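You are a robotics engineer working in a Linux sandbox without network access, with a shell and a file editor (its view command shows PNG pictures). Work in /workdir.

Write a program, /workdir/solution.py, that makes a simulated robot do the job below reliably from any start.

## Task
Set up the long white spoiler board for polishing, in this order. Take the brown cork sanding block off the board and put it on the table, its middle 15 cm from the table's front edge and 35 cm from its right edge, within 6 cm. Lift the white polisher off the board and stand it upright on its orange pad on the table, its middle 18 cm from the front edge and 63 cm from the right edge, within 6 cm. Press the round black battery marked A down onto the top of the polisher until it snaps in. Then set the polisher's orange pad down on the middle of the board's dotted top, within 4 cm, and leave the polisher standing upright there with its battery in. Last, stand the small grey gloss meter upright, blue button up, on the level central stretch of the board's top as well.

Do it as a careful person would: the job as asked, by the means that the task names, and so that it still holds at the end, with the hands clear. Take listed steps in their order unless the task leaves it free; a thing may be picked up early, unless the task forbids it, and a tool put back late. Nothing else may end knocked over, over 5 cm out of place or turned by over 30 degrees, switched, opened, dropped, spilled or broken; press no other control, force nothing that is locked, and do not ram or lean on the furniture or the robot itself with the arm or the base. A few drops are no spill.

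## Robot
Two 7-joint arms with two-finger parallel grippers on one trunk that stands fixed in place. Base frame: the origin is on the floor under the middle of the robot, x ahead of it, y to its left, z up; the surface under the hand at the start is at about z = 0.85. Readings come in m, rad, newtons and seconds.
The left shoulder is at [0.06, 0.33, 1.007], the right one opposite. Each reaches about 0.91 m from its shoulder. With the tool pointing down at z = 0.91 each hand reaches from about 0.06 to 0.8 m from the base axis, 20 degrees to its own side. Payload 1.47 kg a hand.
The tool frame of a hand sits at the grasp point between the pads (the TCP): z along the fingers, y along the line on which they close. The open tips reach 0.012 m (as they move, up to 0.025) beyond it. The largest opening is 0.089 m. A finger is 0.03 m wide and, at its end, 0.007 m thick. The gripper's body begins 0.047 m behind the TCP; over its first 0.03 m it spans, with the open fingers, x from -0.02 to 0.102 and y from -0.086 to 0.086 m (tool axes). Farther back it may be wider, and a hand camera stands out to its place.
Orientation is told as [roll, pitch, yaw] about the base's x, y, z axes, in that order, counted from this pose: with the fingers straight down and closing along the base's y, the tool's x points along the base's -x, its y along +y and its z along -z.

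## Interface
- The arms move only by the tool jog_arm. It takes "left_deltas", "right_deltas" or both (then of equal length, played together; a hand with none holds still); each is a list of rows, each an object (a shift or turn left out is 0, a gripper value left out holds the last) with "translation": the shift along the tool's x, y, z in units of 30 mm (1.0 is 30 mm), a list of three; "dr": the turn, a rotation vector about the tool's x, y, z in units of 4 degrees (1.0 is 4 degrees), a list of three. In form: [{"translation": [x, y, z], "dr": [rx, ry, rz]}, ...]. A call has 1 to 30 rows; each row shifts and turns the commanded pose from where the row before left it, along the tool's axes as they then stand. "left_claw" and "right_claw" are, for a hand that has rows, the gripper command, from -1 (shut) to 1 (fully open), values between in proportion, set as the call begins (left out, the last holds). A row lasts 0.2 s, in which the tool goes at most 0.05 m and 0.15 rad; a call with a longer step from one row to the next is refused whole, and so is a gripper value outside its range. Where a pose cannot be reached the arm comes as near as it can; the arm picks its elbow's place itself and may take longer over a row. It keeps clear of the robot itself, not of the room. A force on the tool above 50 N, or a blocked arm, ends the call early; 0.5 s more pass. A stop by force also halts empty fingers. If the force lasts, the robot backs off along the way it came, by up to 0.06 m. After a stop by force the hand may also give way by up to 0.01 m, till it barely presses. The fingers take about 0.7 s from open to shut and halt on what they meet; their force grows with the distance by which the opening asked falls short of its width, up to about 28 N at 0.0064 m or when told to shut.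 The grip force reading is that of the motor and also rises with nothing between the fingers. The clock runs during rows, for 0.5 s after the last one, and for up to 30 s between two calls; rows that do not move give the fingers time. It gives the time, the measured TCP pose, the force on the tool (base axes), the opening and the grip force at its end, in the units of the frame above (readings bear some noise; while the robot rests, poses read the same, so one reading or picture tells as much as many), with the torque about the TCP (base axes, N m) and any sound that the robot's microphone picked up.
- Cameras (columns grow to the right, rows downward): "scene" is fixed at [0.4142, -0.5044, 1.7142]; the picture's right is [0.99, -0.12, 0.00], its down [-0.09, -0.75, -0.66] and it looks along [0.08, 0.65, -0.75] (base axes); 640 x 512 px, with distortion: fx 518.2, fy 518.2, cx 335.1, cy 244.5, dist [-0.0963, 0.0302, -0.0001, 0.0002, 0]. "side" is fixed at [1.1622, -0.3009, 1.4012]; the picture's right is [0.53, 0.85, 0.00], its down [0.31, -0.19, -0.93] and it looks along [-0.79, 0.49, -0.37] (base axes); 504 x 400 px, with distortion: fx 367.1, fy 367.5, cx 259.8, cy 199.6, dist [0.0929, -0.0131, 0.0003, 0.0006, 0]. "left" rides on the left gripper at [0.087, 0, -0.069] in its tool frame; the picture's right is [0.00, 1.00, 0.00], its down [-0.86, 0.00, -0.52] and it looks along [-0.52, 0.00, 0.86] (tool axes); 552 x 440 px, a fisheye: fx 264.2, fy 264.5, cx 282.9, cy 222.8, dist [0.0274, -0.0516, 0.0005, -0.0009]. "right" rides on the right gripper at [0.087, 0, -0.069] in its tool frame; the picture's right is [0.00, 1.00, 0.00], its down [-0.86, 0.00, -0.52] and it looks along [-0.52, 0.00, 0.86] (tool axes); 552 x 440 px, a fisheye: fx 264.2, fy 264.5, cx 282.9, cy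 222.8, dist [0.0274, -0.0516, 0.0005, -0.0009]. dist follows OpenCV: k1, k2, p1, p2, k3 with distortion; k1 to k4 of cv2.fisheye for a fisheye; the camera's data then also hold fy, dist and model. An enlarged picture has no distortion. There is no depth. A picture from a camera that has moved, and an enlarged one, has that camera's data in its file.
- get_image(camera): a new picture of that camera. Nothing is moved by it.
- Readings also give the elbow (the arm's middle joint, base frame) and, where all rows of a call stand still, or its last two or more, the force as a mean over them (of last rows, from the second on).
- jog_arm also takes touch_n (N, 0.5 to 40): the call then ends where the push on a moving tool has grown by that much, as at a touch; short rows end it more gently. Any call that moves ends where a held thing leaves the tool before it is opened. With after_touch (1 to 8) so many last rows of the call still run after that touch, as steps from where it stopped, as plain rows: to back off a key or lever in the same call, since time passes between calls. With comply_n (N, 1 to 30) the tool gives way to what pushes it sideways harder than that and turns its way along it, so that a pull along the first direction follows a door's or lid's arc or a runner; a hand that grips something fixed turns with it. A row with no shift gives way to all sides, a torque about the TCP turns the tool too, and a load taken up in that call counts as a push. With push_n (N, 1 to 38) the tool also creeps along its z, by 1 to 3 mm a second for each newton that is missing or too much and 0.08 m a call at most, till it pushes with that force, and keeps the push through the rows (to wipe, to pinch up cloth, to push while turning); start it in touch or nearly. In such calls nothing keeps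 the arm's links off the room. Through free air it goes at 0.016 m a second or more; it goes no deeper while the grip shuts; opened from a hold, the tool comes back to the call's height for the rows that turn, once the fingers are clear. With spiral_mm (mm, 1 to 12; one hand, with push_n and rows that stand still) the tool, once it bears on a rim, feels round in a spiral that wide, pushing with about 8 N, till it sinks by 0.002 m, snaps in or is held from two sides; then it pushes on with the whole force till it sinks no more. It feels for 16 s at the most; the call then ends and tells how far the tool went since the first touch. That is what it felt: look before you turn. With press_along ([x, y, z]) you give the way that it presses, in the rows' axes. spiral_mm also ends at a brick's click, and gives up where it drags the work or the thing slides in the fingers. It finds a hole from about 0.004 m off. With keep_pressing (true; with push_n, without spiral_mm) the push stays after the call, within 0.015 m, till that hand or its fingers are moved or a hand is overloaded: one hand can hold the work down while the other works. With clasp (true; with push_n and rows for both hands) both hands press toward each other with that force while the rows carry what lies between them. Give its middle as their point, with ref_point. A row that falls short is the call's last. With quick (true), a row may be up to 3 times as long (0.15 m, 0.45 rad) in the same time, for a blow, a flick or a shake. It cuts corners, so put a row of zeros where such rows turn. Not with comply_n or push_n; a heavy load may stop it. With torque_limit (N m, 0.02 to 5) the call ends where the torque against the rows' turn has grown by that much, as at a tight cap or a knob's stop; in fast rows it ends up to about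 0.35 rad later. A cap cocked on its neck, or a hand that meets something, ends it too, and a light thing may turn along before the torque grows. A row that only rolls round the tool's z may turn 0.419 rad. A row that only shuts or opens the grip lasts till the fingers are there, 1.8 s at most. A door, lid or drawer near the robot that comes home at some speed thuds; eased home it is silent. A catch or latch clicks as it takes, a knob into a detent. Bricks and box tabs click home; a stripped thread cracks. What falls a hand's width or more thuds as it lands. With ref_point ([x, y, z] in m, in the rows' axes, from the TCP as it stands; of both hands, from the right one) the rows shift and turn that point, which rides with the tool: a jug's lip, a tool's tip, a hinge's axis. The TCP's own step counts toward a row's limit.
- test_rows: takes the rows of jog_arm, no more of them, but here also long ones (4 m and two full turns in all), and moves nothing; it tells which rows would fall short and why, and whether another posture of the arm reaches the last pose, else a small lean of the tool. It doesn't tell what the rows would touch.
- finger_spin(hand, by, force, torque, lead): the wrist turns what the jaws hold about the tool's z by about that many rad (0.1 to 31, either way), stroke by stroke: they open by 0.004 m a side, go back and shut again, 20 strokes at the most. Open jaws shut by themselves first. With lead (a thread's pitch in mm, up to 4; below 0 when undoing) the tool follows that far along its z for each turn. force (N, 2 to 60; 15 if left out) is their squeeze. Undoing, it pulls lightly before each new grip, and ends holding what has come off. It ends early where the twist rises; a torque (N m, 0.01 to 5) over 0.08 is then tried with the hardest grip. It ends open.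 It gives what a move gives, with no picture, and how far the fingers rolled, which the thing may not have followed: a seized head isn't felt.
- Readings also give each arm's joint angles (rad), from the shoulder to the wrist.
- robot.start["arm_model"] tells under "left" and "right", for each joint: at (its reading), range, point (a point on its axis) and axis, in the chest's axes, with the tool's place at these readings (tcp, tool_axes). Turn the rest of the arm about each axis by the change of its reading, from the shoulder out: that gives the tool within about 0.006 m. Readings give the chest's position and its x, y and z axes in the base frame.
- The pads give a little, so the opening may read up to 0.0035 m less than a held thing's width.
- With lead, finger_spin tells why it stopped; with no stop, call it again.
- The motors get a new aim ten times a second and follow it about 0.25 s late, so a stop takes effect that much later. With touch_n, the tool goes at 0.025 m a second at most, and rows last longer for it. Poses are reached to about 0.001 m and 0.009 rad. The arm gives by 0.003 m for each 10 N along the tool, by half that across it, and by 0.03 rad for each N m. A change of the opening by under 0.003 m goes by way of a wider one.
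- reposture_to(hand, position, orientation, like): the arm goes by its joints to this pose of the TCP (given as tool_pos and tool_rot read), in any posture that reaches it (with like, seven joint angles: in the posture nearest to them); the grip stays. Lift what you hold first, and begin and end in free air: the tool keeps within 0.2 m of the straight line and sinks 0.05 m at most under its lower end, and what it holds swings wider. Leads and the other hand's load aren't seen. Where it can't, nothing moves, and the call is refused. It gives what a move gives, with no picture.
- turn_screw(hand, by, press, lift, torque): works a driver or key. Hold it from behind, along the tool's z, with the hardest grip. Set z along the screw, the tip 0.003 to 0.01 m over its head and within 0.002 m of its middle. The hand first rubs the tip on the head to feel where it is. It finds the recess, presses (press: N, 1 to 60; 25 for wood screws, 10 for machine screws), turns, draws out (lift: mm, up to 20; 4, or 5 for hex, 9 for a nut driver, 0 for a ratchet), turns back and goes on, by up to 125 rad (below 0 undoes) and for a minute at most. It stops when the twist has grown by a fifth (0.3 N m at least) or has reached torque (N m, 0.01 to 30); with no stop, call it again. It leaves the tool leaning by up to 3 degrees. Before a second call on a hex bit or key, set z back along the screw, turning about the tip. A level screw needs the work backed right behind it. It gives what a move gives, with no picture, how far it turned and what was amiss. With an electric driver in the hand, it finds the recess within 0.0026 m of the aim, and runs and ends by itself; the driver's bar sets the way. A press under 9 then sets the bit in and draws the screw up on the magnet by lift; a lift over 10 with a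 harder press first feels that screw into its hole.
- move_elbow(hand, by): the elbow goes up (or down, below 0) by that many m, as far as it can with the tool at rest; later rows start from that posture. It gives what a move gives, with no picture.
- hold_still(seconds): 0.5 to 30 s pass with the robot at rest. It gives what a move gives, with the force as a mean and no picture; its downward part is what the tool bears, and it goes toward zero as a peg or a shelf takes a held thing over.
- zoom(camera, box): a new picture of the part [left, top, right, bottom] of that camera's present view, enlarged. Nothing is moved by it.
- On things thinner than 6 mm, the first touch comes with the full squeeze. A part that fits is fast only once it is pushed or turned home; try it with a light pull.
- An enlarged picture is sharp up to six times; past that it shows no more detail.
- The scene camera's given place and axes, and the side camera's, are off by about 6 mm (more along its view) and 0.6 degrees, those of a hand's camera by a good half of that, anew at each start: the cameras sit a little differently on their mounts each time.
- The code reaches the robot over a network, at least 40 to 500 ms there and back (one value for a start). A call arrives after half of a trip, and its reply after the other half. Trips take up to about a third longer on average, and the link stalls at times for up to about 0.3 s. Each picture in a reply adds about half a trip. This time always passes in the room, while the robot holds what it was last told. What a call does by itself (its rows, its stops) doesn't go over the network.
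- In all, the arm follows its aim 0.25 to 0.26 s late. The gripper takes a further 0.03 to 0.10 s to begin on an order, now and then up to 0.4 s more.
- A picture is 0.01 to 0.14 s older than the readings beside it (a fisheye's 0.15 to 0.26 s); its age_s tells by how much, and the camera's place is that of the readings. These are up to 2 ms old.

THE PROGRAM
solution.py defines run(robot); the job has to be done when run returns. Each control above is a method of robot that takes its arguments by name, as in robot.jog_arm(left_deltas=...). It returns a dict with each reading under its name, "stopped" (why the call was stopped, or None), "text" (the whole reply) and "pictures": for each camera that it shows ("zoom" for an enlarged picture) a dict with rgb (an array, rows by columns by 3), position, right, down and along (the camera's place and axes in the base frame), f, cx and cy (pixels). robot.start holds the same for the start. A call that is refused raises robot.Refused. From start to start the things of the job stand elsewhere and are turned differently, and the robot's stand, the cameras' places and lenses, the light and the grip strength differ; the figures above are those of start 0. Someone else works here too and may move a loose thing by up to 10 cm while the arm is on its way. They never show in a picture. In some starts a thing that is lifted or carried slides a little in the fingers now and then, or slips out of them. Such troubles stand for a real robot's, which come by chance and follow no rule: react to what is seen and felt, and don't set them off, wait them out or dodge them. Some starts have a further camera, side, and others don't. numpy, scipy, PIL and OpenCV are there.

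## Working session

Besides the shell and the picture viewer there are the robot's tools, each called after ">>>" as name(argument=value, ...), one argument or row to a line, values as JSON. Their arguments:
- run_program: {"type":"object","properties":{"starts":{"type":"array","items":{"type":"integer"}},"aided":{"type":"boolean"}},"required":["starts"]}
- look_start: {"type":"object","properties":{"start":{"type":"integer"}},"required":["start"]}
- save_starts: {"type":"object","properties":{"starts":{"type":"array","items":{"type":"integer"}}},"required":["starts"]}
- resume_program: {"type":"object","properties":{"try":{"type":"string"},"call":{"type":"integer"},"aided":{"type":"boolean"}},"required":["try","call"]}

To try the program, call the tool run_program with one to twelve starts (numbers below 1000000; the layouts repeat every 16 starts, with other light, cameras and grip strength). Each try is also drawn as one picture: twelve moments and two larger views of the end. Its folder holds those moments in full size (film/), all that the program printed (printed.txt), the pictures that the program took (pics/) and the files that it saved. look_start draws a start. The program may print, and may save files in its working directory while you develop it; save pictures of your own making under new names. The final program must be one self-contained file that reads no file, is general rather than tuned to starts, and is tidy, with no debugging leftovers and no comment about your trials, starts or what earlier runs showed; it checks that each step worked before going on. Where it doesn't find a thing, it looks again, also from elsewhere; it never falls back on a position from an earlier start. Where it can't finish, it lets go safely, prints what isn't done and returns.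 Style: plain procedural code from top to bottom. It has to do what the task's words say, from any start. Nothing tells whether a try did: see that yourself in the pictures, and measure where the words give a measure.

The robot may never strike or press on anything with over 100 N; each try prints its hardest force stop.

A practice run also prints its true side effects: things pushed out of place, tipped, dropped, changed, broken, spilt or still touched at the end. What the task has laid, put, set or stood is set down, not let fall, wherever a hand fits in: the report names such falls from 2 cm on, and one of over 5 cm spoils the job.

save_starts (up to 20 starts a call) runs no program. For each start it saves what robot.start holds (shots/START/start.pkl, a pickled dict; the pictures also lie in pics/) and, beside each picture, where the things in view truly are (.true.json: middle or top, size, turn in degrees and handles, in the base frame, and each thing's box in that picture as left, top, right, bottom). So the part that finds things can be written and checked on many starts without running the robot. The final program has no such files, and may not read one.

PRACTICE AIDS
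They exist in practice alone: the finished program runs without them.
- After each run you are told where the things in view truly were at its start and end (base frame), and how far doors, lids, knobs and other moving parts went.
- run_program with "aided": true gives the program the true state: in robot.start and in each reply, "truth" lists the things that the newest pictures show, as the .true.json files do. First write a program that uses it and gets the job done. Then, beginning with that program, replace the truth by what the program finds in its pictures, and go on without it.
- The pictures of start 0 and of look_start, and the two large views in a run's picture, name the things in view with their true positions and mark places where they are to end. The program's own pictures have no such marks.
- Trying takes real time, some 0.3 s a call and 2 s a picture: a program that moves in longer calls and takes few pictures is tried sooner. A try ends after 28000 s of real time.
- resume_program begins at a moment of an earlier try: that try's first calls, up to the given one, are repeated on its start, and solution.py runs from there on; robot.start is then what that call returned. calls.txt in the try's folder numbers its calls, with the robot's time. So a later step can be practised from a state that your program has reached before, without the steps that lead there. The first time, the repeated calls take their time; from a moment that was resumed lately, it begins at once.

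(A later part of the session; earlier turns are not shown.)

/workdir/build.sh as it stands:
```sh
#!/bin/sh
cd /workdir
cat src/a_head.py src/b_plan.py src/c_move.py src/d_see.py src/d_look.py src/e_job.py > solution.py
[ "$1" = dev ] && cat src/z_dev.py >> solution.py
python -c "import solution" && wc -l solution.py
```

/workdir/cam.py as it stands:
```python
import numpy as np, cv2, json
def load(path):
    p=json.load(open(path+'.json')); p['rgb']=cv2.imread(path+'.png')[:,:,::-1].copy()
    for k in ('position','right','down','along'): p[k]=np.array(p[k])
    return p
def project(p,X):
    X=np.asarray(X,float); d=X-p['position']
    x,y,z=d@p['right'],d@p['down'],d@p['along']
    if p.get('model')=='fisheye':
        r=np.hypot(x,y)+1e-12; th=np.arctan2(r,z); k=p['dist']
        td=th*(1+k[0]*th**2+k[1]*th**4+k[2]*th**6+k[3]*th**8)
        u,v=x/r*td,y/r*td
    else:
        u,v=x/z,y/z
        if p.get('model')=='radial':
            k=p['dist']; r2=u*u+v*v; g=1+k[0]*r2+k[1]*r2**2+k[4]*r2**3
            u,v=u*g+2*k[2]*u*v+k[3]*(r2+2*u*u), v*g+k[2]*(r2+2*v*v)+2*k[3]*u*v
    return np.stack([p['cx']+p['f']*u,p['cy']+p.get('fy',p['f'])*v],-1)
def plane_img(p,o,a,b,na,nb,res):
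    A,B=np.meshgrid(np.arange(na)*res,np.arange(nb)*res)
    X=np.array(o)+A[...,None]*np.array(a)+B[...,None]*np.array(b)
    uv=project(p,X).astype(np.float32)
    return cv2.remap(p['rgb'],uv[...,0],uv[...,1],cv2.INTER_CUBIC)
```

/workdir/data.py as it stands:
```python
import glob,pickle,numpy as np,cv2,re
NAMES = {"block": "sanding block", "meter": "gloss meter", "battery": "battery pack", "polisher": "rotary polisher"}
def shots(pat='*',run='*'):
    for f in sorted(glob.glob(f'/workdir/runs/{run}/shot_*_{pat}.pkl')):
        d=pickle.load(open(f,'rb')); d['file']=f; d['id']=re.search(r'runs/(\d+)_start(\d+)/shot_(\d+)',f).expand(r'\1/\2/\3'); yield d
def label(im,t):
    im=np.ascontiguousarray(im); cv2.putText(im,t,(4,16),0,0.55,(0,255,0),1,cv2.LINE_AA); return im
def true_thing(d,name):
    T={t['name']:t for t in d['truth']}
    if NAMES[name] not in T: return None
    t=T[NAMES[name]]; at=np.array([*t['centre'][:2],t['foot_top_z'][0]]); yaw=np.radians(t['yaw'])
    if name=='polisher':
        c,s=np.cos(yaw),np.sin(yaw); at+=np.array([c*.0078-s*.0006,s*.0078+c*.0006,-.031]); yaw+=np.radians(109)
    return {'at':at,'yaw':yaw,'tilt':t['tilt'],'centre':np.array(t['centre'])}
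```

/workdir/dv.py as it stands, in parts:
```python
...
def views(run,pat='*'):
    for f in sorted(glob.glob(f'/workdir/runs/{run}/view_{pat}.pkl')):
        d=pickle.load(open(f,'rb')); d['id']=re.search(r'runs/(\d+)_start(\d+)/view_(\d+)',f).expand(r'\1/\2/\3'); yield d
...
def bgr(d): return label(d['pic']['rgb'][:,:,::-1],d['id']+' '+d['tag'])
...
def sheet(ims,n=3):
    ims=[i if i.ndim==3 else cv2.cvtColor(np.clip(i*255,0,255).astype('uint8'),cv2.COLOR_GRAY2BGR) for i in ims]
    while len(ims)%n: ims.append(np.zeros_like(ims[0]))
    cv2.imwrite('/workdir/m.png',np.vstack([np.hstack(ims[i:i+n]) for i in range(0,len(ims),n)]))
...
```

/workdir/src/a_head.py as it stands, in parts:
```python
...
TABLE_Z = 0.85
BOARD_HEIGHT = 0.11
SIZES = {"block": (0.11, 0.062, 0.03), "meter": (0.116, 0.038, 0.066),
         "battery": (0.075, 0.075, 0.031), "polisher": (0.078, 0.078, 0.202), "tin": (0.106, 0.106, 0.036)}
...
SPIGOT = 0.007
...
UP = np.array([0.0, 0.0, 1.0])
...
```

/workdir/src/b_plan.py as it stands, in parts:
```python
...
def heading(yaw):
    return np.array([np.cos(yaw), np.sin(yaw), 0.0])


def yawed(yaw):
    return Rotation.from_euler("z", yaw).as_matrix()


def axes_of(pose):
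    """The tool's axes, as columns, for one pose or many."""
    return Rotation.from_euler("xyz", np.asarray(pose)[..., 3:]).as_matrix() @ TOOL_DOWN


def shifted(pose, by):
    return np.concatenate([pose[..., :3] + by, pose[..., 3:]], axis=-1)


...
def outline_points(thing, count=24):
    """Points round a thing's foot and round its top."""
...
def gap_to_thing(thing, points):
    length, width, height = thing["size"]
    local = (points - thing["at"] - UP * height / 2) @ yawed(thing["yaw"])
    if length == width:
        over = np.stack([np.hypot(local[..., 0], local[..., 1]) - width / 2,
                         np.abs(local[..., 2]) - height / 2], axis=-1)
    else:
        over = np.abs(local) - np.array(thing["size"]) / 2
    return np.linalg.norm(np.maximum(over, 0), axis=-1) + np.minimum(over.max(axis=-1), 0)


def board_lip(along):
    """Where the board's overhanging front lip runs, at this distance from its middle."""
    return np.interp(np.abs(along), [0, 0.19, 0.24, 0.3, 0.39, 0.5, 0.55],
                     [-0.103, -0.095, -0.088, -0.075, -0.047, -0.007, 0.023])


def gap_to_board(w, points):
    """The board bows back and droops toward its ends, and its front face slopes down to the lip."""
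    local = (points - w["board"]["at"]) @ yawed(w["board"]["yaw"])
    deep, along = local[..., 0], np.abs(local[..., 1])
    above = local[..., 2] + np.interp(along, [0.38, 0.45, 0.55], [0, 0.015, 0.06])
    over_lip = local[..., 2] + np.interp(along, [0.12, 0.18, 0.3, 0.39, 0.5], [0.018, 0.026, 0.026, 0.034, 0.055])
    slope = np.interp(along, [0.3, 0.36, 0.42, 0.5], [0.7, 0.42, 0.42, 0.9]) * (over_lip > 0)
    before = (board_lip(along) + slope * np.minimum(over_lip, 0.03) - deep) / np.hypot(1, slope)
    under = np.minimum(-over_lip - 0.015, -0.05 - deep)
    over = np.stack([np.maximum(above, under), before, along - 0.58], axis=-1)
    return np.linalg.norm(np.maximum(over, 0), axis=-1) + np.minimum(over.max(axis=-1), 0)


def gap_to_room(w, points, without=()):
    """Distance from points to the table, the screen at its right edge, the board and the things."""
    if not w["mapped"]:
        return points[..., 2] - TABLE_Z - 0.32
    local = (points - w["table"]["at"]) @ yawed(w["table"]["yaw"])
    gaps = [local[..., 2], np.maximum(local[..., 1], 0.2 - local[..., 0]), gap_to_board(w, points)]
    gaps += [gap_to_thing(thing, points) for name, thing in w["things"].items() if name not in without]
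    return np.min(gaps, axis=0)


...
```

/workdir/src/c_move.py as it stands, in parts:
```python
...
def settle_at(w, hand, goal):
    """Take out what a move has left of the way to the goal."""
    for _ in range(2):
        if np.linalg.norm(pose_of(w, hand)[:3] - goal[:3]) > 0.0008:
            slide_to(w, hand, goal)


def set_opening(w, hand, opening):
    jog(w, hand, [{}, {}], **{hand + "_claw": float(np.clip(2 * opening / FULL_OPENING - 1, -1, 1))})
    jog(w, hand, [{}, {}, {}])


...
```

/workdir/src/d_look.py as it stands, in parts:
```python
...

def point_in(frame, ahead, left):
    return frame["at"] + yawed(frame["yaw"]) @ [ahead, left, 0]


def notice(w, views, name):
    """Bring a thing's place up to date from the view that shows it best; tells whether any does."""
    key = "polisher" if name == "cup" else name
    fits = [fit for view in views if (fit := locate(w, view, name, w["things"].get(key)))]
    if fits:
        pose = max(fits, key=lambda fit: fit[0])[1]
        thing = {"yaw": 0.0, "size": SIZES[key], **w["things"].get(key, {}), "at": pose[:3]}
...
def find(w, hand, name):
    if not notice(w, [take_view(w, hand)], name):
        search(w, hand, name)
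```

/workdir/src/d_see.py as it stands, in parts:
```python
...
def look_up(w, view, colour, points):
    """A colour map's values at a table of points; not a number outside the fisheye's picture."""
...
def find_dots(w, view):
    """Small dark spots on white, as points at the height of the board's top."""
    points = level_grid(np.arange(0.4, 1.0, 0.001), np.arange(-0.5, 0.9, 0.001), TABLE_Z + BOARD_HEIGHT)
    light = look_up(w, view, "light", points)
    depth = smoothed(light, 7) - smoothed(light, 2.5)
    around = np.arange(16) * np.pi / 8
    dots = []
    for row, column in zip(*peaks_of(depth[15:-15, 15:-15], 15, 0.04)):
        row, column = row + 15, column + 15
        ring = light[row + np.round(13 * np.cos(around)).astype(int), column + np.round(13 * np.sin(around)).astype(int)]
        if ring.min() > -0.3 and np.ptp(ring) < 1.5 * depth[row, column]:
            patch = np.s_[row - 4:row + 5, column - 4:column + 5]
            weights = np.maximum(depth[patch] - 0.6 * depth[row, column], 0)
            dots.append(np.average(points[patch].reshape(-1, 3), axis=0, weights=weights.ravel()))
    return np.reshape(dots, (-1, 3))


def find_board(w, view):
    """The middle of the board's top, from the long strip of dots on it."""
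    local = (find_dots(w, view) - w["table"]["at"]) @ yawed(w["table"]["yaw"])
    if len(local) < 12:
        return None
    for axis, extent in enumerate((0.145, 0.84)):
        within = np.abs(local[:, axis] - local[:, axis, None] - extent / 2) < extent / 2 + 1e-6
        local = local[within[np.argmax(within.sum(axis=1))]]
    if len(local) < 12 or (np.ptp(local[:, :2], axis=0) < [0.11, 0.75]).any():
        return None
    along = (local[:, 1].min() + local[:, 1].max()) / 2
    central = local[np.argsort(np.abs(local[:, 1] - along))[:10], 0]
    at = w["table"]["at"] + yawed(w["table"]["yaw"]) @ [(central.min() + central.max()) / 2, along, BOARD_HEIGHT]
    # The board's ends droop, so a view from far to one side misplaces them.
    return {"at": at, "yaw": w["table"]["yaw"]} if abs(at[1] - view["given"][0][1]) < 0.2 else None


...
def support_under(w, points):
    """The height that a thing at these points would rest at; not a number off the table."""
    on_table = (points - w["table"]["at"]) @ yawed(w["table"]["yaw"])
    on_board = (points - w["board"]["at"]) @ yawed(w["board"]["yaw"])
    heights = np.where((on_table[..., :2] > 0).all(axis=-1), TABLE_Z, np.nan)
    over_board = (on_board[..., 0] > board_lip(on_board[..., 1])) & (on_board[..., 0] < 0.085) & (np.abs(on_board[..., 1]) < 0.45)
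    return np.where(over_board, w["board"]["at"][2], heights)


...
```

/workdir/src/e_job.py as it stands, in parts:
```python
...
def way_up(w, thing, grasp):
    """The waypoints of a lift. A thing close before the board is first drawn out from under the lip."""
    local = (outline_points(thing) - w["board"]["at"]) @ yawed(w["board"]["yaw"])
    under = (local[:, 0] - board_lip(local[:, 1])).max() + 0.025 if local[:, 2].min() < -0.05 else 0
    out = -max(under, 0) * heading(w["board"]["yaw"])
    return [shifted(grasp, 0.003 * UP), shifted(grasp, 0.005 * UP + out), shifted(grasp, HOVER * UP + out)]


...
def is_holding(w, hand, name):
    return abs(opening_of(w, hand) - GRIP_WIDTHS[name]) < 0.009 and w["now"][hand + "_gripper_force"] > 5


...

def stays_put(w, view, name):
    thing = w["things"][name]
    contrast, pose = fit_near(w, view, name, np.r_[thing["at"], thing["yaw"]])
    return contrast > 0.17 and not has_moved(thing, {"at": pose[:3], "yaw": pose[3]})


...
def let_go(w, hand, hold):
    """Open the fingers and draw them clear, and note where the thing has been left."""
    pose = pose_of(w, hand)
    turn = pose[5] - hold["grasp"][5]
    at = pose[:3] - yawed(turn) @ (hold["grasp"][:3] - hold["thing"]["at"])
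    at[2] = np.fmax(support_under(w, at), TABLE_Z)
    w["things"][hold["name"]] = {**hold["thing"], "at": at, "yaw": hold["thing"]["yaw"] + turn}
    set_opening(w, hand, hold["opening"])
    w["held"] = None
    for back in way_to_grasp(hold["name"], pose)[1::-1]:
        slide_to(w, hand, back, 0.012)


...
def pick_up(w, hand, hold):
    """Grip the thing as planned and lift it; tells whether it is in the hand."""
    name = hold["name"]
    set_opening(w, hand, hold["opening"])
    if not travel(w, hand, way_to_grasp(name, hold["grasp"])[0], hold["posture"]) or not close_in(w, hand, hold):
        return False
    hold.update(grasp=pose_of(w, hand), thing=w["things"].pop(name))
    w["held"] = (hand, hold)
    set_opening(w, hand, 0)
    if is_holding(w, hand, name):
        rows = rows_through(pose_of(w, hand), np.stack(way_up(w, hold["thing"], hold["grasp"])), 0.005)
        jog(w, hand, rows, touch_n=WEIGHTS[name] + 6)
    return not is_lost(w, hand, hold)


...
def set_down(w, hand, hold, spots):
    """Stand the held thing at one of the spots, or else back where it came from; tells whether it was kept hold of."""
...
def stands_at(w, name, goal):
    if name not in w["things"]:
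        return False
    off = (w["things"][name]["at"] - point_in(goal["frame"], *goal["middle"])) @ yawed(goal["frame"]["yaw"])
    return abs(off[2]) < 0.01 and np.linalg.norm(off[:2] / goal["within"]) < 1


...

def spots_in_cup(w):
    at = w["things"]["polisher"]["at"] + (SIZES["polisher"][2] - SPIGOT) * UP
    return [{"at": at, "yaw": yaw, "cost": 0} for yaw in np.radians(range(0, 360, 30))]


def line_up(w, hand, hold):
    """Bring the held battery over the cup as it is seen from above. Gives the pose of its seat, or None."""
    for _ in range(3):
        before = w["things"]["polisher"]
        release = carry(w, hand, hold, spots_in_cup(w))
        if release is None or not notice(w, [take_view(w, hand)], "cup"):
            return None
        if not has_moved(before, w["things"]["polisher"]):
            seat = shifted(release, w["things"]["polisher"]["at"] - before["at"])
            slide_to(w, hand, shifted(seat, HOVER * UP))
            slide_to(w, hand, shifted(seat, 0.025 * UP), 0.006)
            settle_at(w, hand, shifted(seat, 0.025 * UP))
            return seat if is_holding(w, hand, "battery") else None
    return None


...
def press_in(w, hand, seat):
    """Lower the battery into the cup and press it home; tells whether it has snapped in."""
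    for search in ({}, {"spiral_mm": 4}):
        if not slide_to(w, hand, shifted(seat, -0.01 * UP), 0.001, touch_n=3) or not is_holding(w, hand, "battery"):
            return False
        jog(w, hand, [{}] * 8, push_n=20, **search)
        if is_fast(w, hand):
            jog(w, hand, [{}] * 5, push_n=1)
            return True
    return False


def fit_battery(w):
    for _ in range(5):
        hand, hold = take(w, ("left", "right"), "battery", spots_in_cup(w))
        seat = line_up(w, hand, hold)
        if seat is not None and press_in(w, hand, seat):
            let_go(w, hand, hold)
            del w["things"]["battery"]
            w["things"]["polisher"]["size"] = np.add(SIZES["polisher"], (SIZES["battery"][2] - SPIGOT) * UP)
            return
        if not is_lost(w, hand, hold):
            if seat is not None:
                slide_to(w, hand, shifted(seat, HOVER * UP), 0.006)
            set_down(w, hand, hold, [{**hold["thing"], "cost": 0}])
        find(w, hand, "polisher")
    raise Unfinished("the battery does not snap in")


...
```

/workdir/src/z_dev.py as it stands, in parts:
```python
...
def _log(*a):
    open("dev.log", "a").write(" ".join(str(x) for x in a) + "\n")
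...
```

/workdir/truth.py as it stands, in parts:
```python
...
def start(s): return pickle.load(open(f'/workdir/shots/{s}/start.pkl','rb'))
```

```bash
cd /workdir && awk '$2>375 && $2<398' runs/020_start403/calls.txt | tr '\n' ';'; echo; awk '$2>194 && $2<245' runs/017_start220/calls.txt | tr '\n' ';'
python - <<'E'
p='src/e_job.py'; s=open(p).read()
s=s.replace('''def stays_put(w, view, name):''','''def spots_in_cup(w):
    at = w["things"]["polisher"]["at"] + (SIZES["polisher"][2] - SPIGOT) * UP
    return [{"at": at, "yaw": yaw, "cost": 0} for yaw in np.radians(range(0, 360, 30))]


def is_over_cup(w, name, at):
    return name == "battery" and np.linalg.norm((at - w["things"]["polisher"]["at"])[:2]) < 0.02


def stays_put(w, view, name):''',1)
a=s.rindex('def spots_in_cup'); b=s.index('def line_up')
s=s[:a]+s[b:]
s=s.replace('''    at[2] = np.fmax(support_under(w, at), TABLE_Z)
''','''    at[2] = np.fmax(support_under(w, at), TABLE_Z)
    if is_over_cup(w, hold["name"], at):
        at = spots_in_cup(w)[0]["at"]
''')
s=s.replace('''    """Grip the thing as planned and lift it; tells whether it is in the hand."""''','''    """Grip the thing as planned and lift it, unless it has slipped into the cup; tells whether it is in the hand."""''')
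s=s.replace('''    if is_holding(w, hand, name):
        rows =''','''    if is_holding(w, hand, name) and not is_over_cup(w, name, hold["thing"]["at"]):
        rows =''')
s=s.replace('''        seat = line_up(w, hand, hold)
''','''        seat = hold["grasp"] if is_over_cup(w, "battery", hold["thing"]["at"]) else line_up(w, hand, hold)
''')
open(p,'w').write(s)
E
./build.sh dev
cat > resume.py <<'E'
import pickle
d=pickle.load(open('/workdir/runs/017_start220/view_012_find-set_down.pkl','rb'))
st=pickle.load(open('/workdir/shots/12/start.pkl','rb'))
w={k:d[k] for k in('board','table','things','mounts')}; w.update(robot=robot,mapped=True,arms=st['arm_model'],now=robot.start,held=None)
G=globals()
G['_lu']=line_up; G['_offs']=[np.array([.002,.001,.025])]
def lu(w,hand,hold):
    seat=_lu(w,hand,hold)
    if _offs and seat is not None:
        o=_offs.pop(0); _log('======= drop',o); settle_at(w,hand,shifted(seat,o+.025*UP)); set_opening(w,hand,.089); return None
    return seat
G['line_up']=lu
fit_battery(w)
find(w,'left','polisher')
E
```

```text
158 375.7 s jog_arm;159 376.8 s hold_still;160 376.9 s get_image;161 378.3 s jog_arm;162 379.5 s jog_arm;163 382.3 s jog_arm;164 390.0 s jog_arm;165 391.4 s jog_arm;166 392.6 s jog_arm;167 394.2 s jog_arm;168 396.2 s jog_arm;169 397.3 s hold_still;170 397.4 s get_image;
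68 195.4 s jog_arm;69 196.4 s jog_arm;70 199.9 s jog_arm;71 201.1 s hold_still;72 201.3 s get_image;73 203.8 s jog_arm;74 204.9 s hold_still;75 205.1 s get_image;76 206.4 s jog_arm;77 207.4 s jog_arm;78 208.9 s jog_arm;79 210.1 s jog_arm;80 212.8 s jog_arm;81 217.7 s jog_arm;82 218.8 s hold_still;83 219.0 s get_image;84 221.6 s jog_arm;85 223.2 s jog_arm;86 224.3 s jog_arm;87 229.1 s jog_arm;88 231.4 s jog_arm;89 233.1 s jog_arm;90 234.8 s jog_arm;91 236.5 s jog_arm;92 238.2 s jog_arm;93 239.8 s jog_arm;94 241.5 s jog_arm;95 243.1 s jog_arm;96 244.8 s jog_arm;1255 solution.py
```

>>> resume_program(
  try="017_start220",
  call=62,
  aided=true,
)

```text
start 220: the program ran to its end; ended at 308 s after 74 calls; force stops 0; side effects: none; picture: runs/022_start220/film.png
truly, at the start (base frame, m): sanding block middle [0.683, 0.247, 0.975], turned -22.0 degrees; front table strip top [0.39, 0.48, 0.85], turned -90.0 degrees; rotary polisher middle [0.68, 0.061, 1.077], turned -121.0 degrees; spoiler top top [0.705, 0.24, 0.96], turned -90.0 degrees; gloss meter middle [0.527, -0.071, 0.883], turned 107.0 degrees; read button middle [0.519, -0.044, 0.919], slid to -0.0 (shut 0.0, open 0.003); battery pack middle [0.42, 0.32, 0.865], turned -90.0 degrees; speed dial middle [0.715, 0.059, 1.078], turned to 50.0 degrees (shut 0.0, open 100.0)
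truly, at the end (base frame, m): sanding block middle [0.413, -0.151, 0.865], turned -44.0 degrees; front table strip top [0.39, 0.48, 0.85], turned -90.0 degrees; rotary polisher middle [0.446, 0.144, 0.966], turned -103.0 degrees; spoiler top top [0.705, 0.24, 0.96], turned -90.0 degrees; gloss meter middle [0.527, -0.071, 0.883], turned 107.0 degrees; battery pack middle [0.446, 0.138, 1.062], turned -92.0 degrees; polisher switch middle [0.483, 0.127, 0.967], slid to -0.0 (shut 0.0, open 0.01); speed dial middle [0.481, 0.152, 0.966], turned to 50.0 degrees (shut 0.0, open 100.0); yellow backing plate middle [0.443, 0.135, 0.875], turned to 0.2 degrees (shut 0.0, open 360.0); orange polishing pad middle [0.443, 0.135, 0.859], turned -73.0 degrees; read button middle [0.519, -0.044, 0.919], slid to -0.0 (shut 0.0, open 0.003)
truly, parts that move: read button slides from 0 (shut) to 3 (open) mm: -0 at the start, -0 to -0 on the way, -0 at the end; speed dial turns from 0 (shut) to 100 (open) degrees: 50 at the start, 50 to 50 on the way, 50 at the end; polisher switch slides from 0 (shut) to 10 (open) mm: -0 at the start, -0 to -0 on the way, -0 at the end; yellow backing plate turns from 0 (shut) to 360 (open) degrees: 0.2 at the start, 0.2 to 0.2 on the way, 0.2 at the end
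The battery is not in the fingers; looking for it again.
```

```bash
cd /workdir && cut -c1-200 runs/022_start220/dev.log; python - <<'E'
from dv import *
D=list(views('022_start220'))
sheet([bgr(d) for d in D][3:9])
E
```

```text
plan left battery 0.02 [0.419 0.318 0.877 0.    0.    2.618]
view 1 find-close_in left t=191 [0.419 0.316 0.96  0.005 0.    2.621]
   locate battery 0.65
  notice battery True [0.4198 0.3204 0.85  ] 0 err [-0.2  0.4 -0. ] -90.0 tilt 0
view 2 close_in-pick_up left t=199 [0.419 0.32  0.907 0.004 0.    2.611]
view 3 close_in-pick_up left t=203 [ 0.42   0.321  0.875  0.003 -0.002  2.618]
view 4 line_up-g left t=217 [0.386 0.162 1.122 0.    0.    2.618]
   locate cup 0.9
  notice cup True [0.4454 0.1328 0.85  ] 16 err [-0.3  2.5 -0. ] 10.8 tilt 1
seat [0.4453 0.1338 1.0712 0.004  0.     2.618 ]
======= drop [0.002 0.001 0.025]
view 5 find-is_lost left t=234 [0.447 0.136 1.206 0.007 0.    2.614]
mark 1.15
   locate battery 0.67
  notice battery True [0.4452 0.134  1.045 ] 0 err [-0.8  1.  -1. ] -87.2 tilt 1
view 6 find-fit_battery left t=236 [0.447 0.136 1.206 0.007 0.    2.614]
   locate polisher None
  notice polisher False [0.4454 0.1328 0.85  ] 16 err None None tilt 1
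view 7 look_at-search left t=244 [ 0.413  0.133  1.162 -0.002 -0.002  0.003]
   locate polisher 0.41
  notice polisher True [0.4441 0.1315 0.85  ] 16 err [-1.6  0.2  1. ] 10.8 tilt 1
plan left battery 0.02 [0.445 0.134 1.072 0.    0.    2.618]
view 8 find-close_in left t=258 [0.446 0.133 1.156 0.002 0.002 2.618]
mark 1.29
   locate battery 0.5
  notice battery True [0.4447 0.1343 1.045 ] 0 err [-1.3  1.3 -1. ] -87.2 tilt 1
view 9 close_in-pick_up left t=266 [0.446 0.134 1.103 0.    0.004 2.616]
view 10 close_in-pick_up left t=270 [0.444 0.133 1.071 0.    0.004 2.616]
  jog {'touch_n': 3} stopped in row 4 (left hand): the force on the tool changed  None [0.4457 0.1348 1.0717] [0.3, 1.0, 1.1] 0.0741
  jog {'push_n': 20}  snap [0.4467 0.1341 1.0679] [-0.8, 0.5, 20.8] 0.0741
fast [0.4451 0.1357 1.0723]
view 11 find-<module> left t=300 [ 0.447  0.136  1.154 -0.004 -0.003  2.625]
   locate polisher None
  notice polisher False [0.4441 0.1315 0.85  ] 16 err None None tilt 1
view 12 look_at-search left t=308 [ 0.41   0.132  1.161  0.002 -0.002 -0.004]
   locate polisher 0.42
  notice polisher True [0.4431 0.1362 0.85  ] 16 err [-1.7 -0.1  1. ] 9.8 tilt 1
```

View /workdir/m.png

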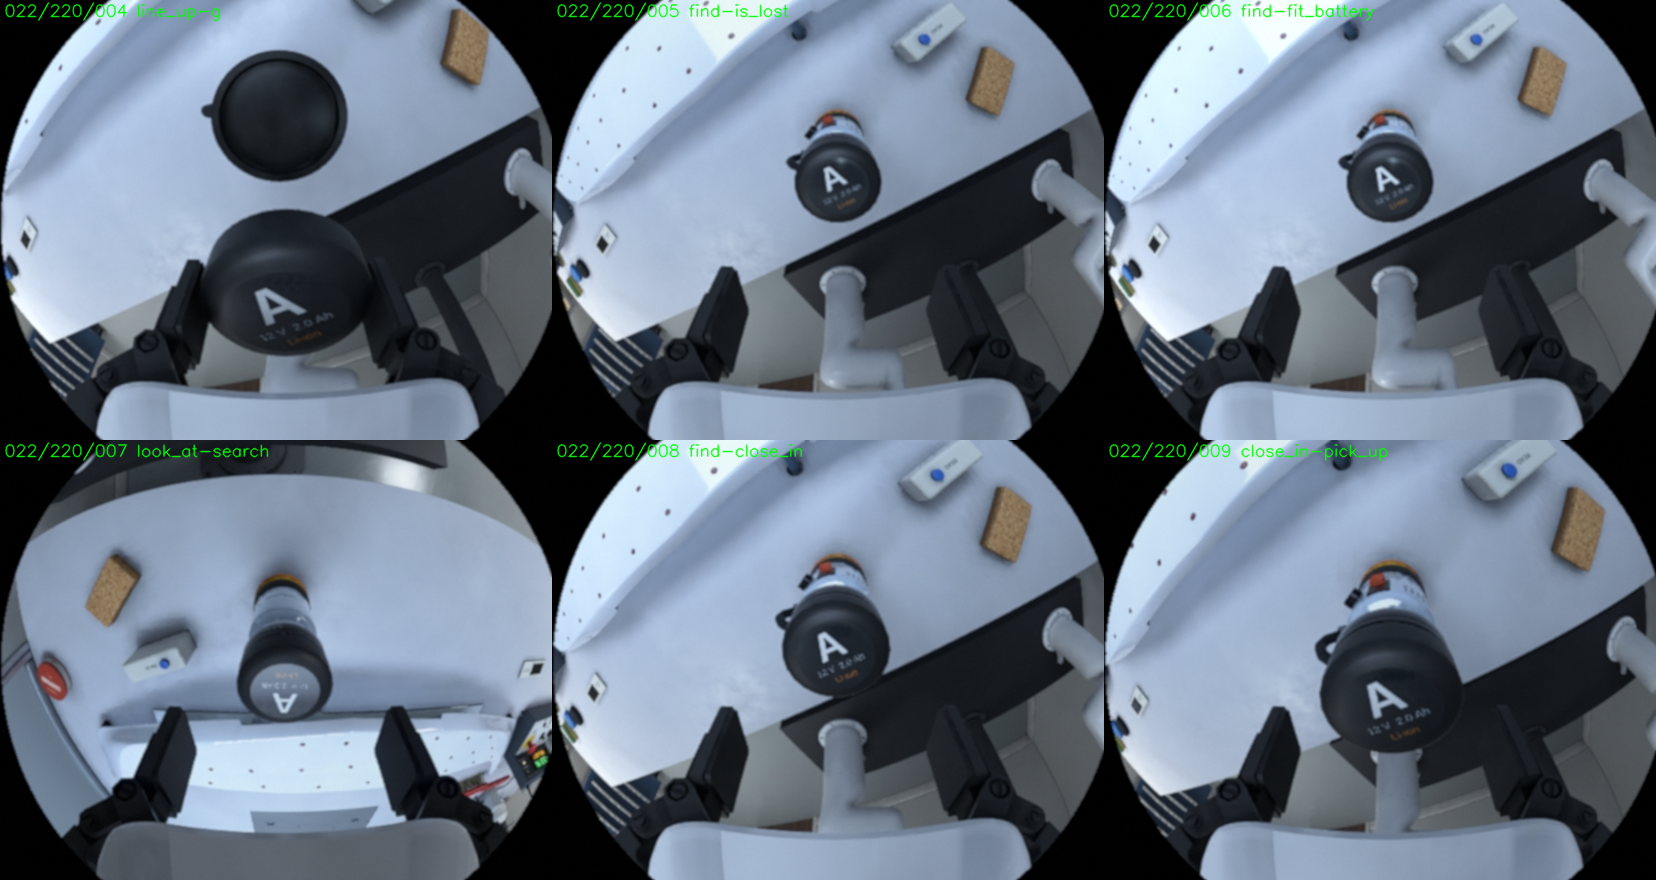

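```bash
cd /workdir && ./build.sh && awk 'length>120{print FILENAME": "FNR": "length": "$0}' src/[a-e]_*.py | grep -v d_truth; python -m pyflakes solution.py 2>&1 | head; python - <<'E'
import ast,re
s=open('/workdir/solution.py').read(); t=ast.parse(s)
names=[n.name for n in t.body if isinstance(n,(ast.FunctionDef,ast.ClassDef))]+[x.id for n in t.body if isinstance(n,ast.Assign) for x in n.targets if isinstance(x,ast.Name)]
print([n for n in names if len(re.findall(r'\b'+n+r'\b',s))<2], [n for n in names if names.count(n)>1])
print(re.findall(r'\n\n\n\n.{0,40}',s))
E
```

```text
1202 solution.py
src/d_see.py: 96: 121:         ring = light[row + np.round(13 * np.cos(around)).astype(int), column + np.round(13 * np.sin(around)).astype(int)]
src/d_see.py: 122: 121:     """Work out how each camera sits on its mount, by making the views agree on the dots of the board's level stretch."""
src/d_see.py: 124: 137:     dots = [found[(np.abs((found - w["board"]["at"]) @ yawed(w["board"]["yaw"]))[:, :2] < [0.085, 0.315]).all(axis=1)] for found in dots]
src/d_see.py: 125: 123:     pairs = [(a, b, *np.nonzero(cdist(dots[a], dots[b]) < 0.022)) for a, b in itertools.combinations(range(len(views)), 2)]
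src/d_see.py: 156: 123:             edges += [[corner + z * UP + way * (i + 0.5) / count, way / count, normal, other * bare, other + normal * bare]
src/d_see.py: 162: 122:     """For poses [x, y, z, yaw] that lie close together: how well the parts' outlines part their colours from the rest."""
src/d_see.py: 177: 121:         inside, outside = (look_up(w, view, colour, poses[:, None, :3] + (places + s * across) @ turns) for s in (-1, 1))
src/d_see.py: 204: 130:     over_board = (on_board[..., 0] > board_lip(on_board[..., 1])) & (on_board[..., 0] < 0.085) & (np.abs(on_board[..., 1]) < 0.45)
python3.13: No module named pyflakes
['run'] []
[]
```

```bash
cd /workdir && cp -r src exp/src_before_tidy && python - <<'E'
import re
def sub(p,pairs):
    s=open(p).read()
    for a,b in pairs:
        assert a in s,(p,a); s=s.replace(a,b)
    open(p,'w').write(s)
sub('src/b_plan.py',[('''def axes_of(pose):''','''def point_in(frame, ahead, left):
    return frame["at"] + yawed(frame["yaw"]) @ [ahead, left, 0]


def local_to(frame, points):
    """Base points as ahead, left and up from the place of a thing, the table or the board."""
    return (points - frame["at"]) @ yawed(frame["yaw"])


def axes_of(pose):'''),
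('(points - thing["at"] - UP * height / 2) @ yawed(thing["yaw"])','local_to(thing, points) - UP * height / 2'),
('(points - w["board"]["at"]) @ yawed(w["board"]["yaw"])','local_to(w["board"], points)'),
('(points - w["table"]["at"]) @ yawed(w["table"]["yaw"])','local_to(w["table"], points)')])
sub('src/d_look.py',[('''def point_in(frame, ahead, left):
    return frame["at"] + yawed(frame["yaw"]) @ [ahead, left, 0]


''','')])
sub('src/d_see.py',[
('''    around = np.arange(16) * np.pi / 8
''','''    circle = np.array([np.round(13 * heading(angle)) for angle in np.arange(16) * np.pi / 8], dtype=int)
'''),
('light[row + np.round(13 * np.cos(around)).astype(int), column + np.round(13 * np.sin(around)).astype(int)]','light[row + circle[:, 0], column + circle[:, 1]]'),
('(find_dots(w, view) - w["table"]["at"]) @ yawed(w["table"]["yaw"])','local_to(w["table"], find_dots(w, view))'),
('''w["table"]["at"] + yawed(w["table"]["yaw"]) @ [(central.min() + central.max()) / 2, along, BOARD_HEIGHT]''','''point_in(w["table"], (central.min() + central.max()) / 2, along) + BOARD_HEIGHT * UP'''),
('by making the views agree on the dots of the board\'s level stretch.','by making the views agree on the board\'s level dots.'),
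('np.abs((found - w["board"]["at"]) @ yawed(w["board"]["yaw"]))[:, :2]','np.abs(local_to(w["board"], found)[:, :2])'),
('< 0.022)) for a, b in itertools','< 0.022))\n             for a, b in itertools'),
('''            edges += [[corner + z * UP + way * (i + 0.5) / count, way / count, normal, other * bare, other + normal * bare]
                      for i in range(count)]''','''            places = [corner + z * UP + way * (i + 0.5) / count for i in range(count)]
            edges += [[place, way / count, normal, other * bare, other + normal * bare] for place in places]'''),
("how well the parts' outlines part their colours from the rest.","how well the outlines part their colours from the rest."),
('''        inside, outside = (look_up(w, view, colour, poses[:, None, :3] + (places + s * across) @ turns) for s in (-1, 1))''','''        inside, outside = (look_up(w, view, colour, poses[:, None, :3] + beside @ turns)
                           for beside in (places - across, places + across))'''),
('''    on_table = (points - w["table"]["at"]) @ yawed(w["table"]["yaw"])
    on_board = (points - w["board"]["at"]) @ yawed(w["board"]["yaw"])
    heights = np.where((on_table[..., :2] > 0).all(axis=-1), TABLE_Z, np.nan)
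    over_board = (on_board[..., 0] > board_lip(on_board[..., 1])) & (on_board[..., 0] < 0.085) & (np.abs(on_board[..., 1]) < 0.45)
    return np.where(over_board, w["board"]["at"][2], heights)''','''    over_table = (local_to(w["table"], points)[..., :2] > 0).all(axis=-1)
    deep, along, _ = np.moveaxis(local_to(w["board"], points), -1, 0)
    over_board = (deep > board_lip(along)) & (deep < 0.085) & (np.abs(along) < 0.45)
    return np.where(over_board, w["board"]["at"][2], np.where(over_table, TABLE_Z, np.nan))''')])
sub('src/e_job.py',[('(outline_points(thing) - w["board"]["at"]) @ yawed(w["board"]["yaw"])','local_to(w["board"], outline_points(thing))'),
('(w["things"][name]["at"] - point_in(goal["frame"], *goal["middle"])) @ yawed(goal["frame"]["yaw"])','local_to(goal["frame"], w["things"][name]["at"]) - [*goal["middle"], 0]'),
('''    for search in ({}, {"spiral_mm": 4}):''','''    for feeling in ({}, {"spiral_mm": 4}):'''),
('push_n=20, **search)','push_n=20, **feeling)')])
E
./build.sh dev && awk 'length>120{print FILENAME": "FNR": "length": "$0}' src/[a-e]_*.py | grep -v d_truth
```

```text
1261 solution.py
```

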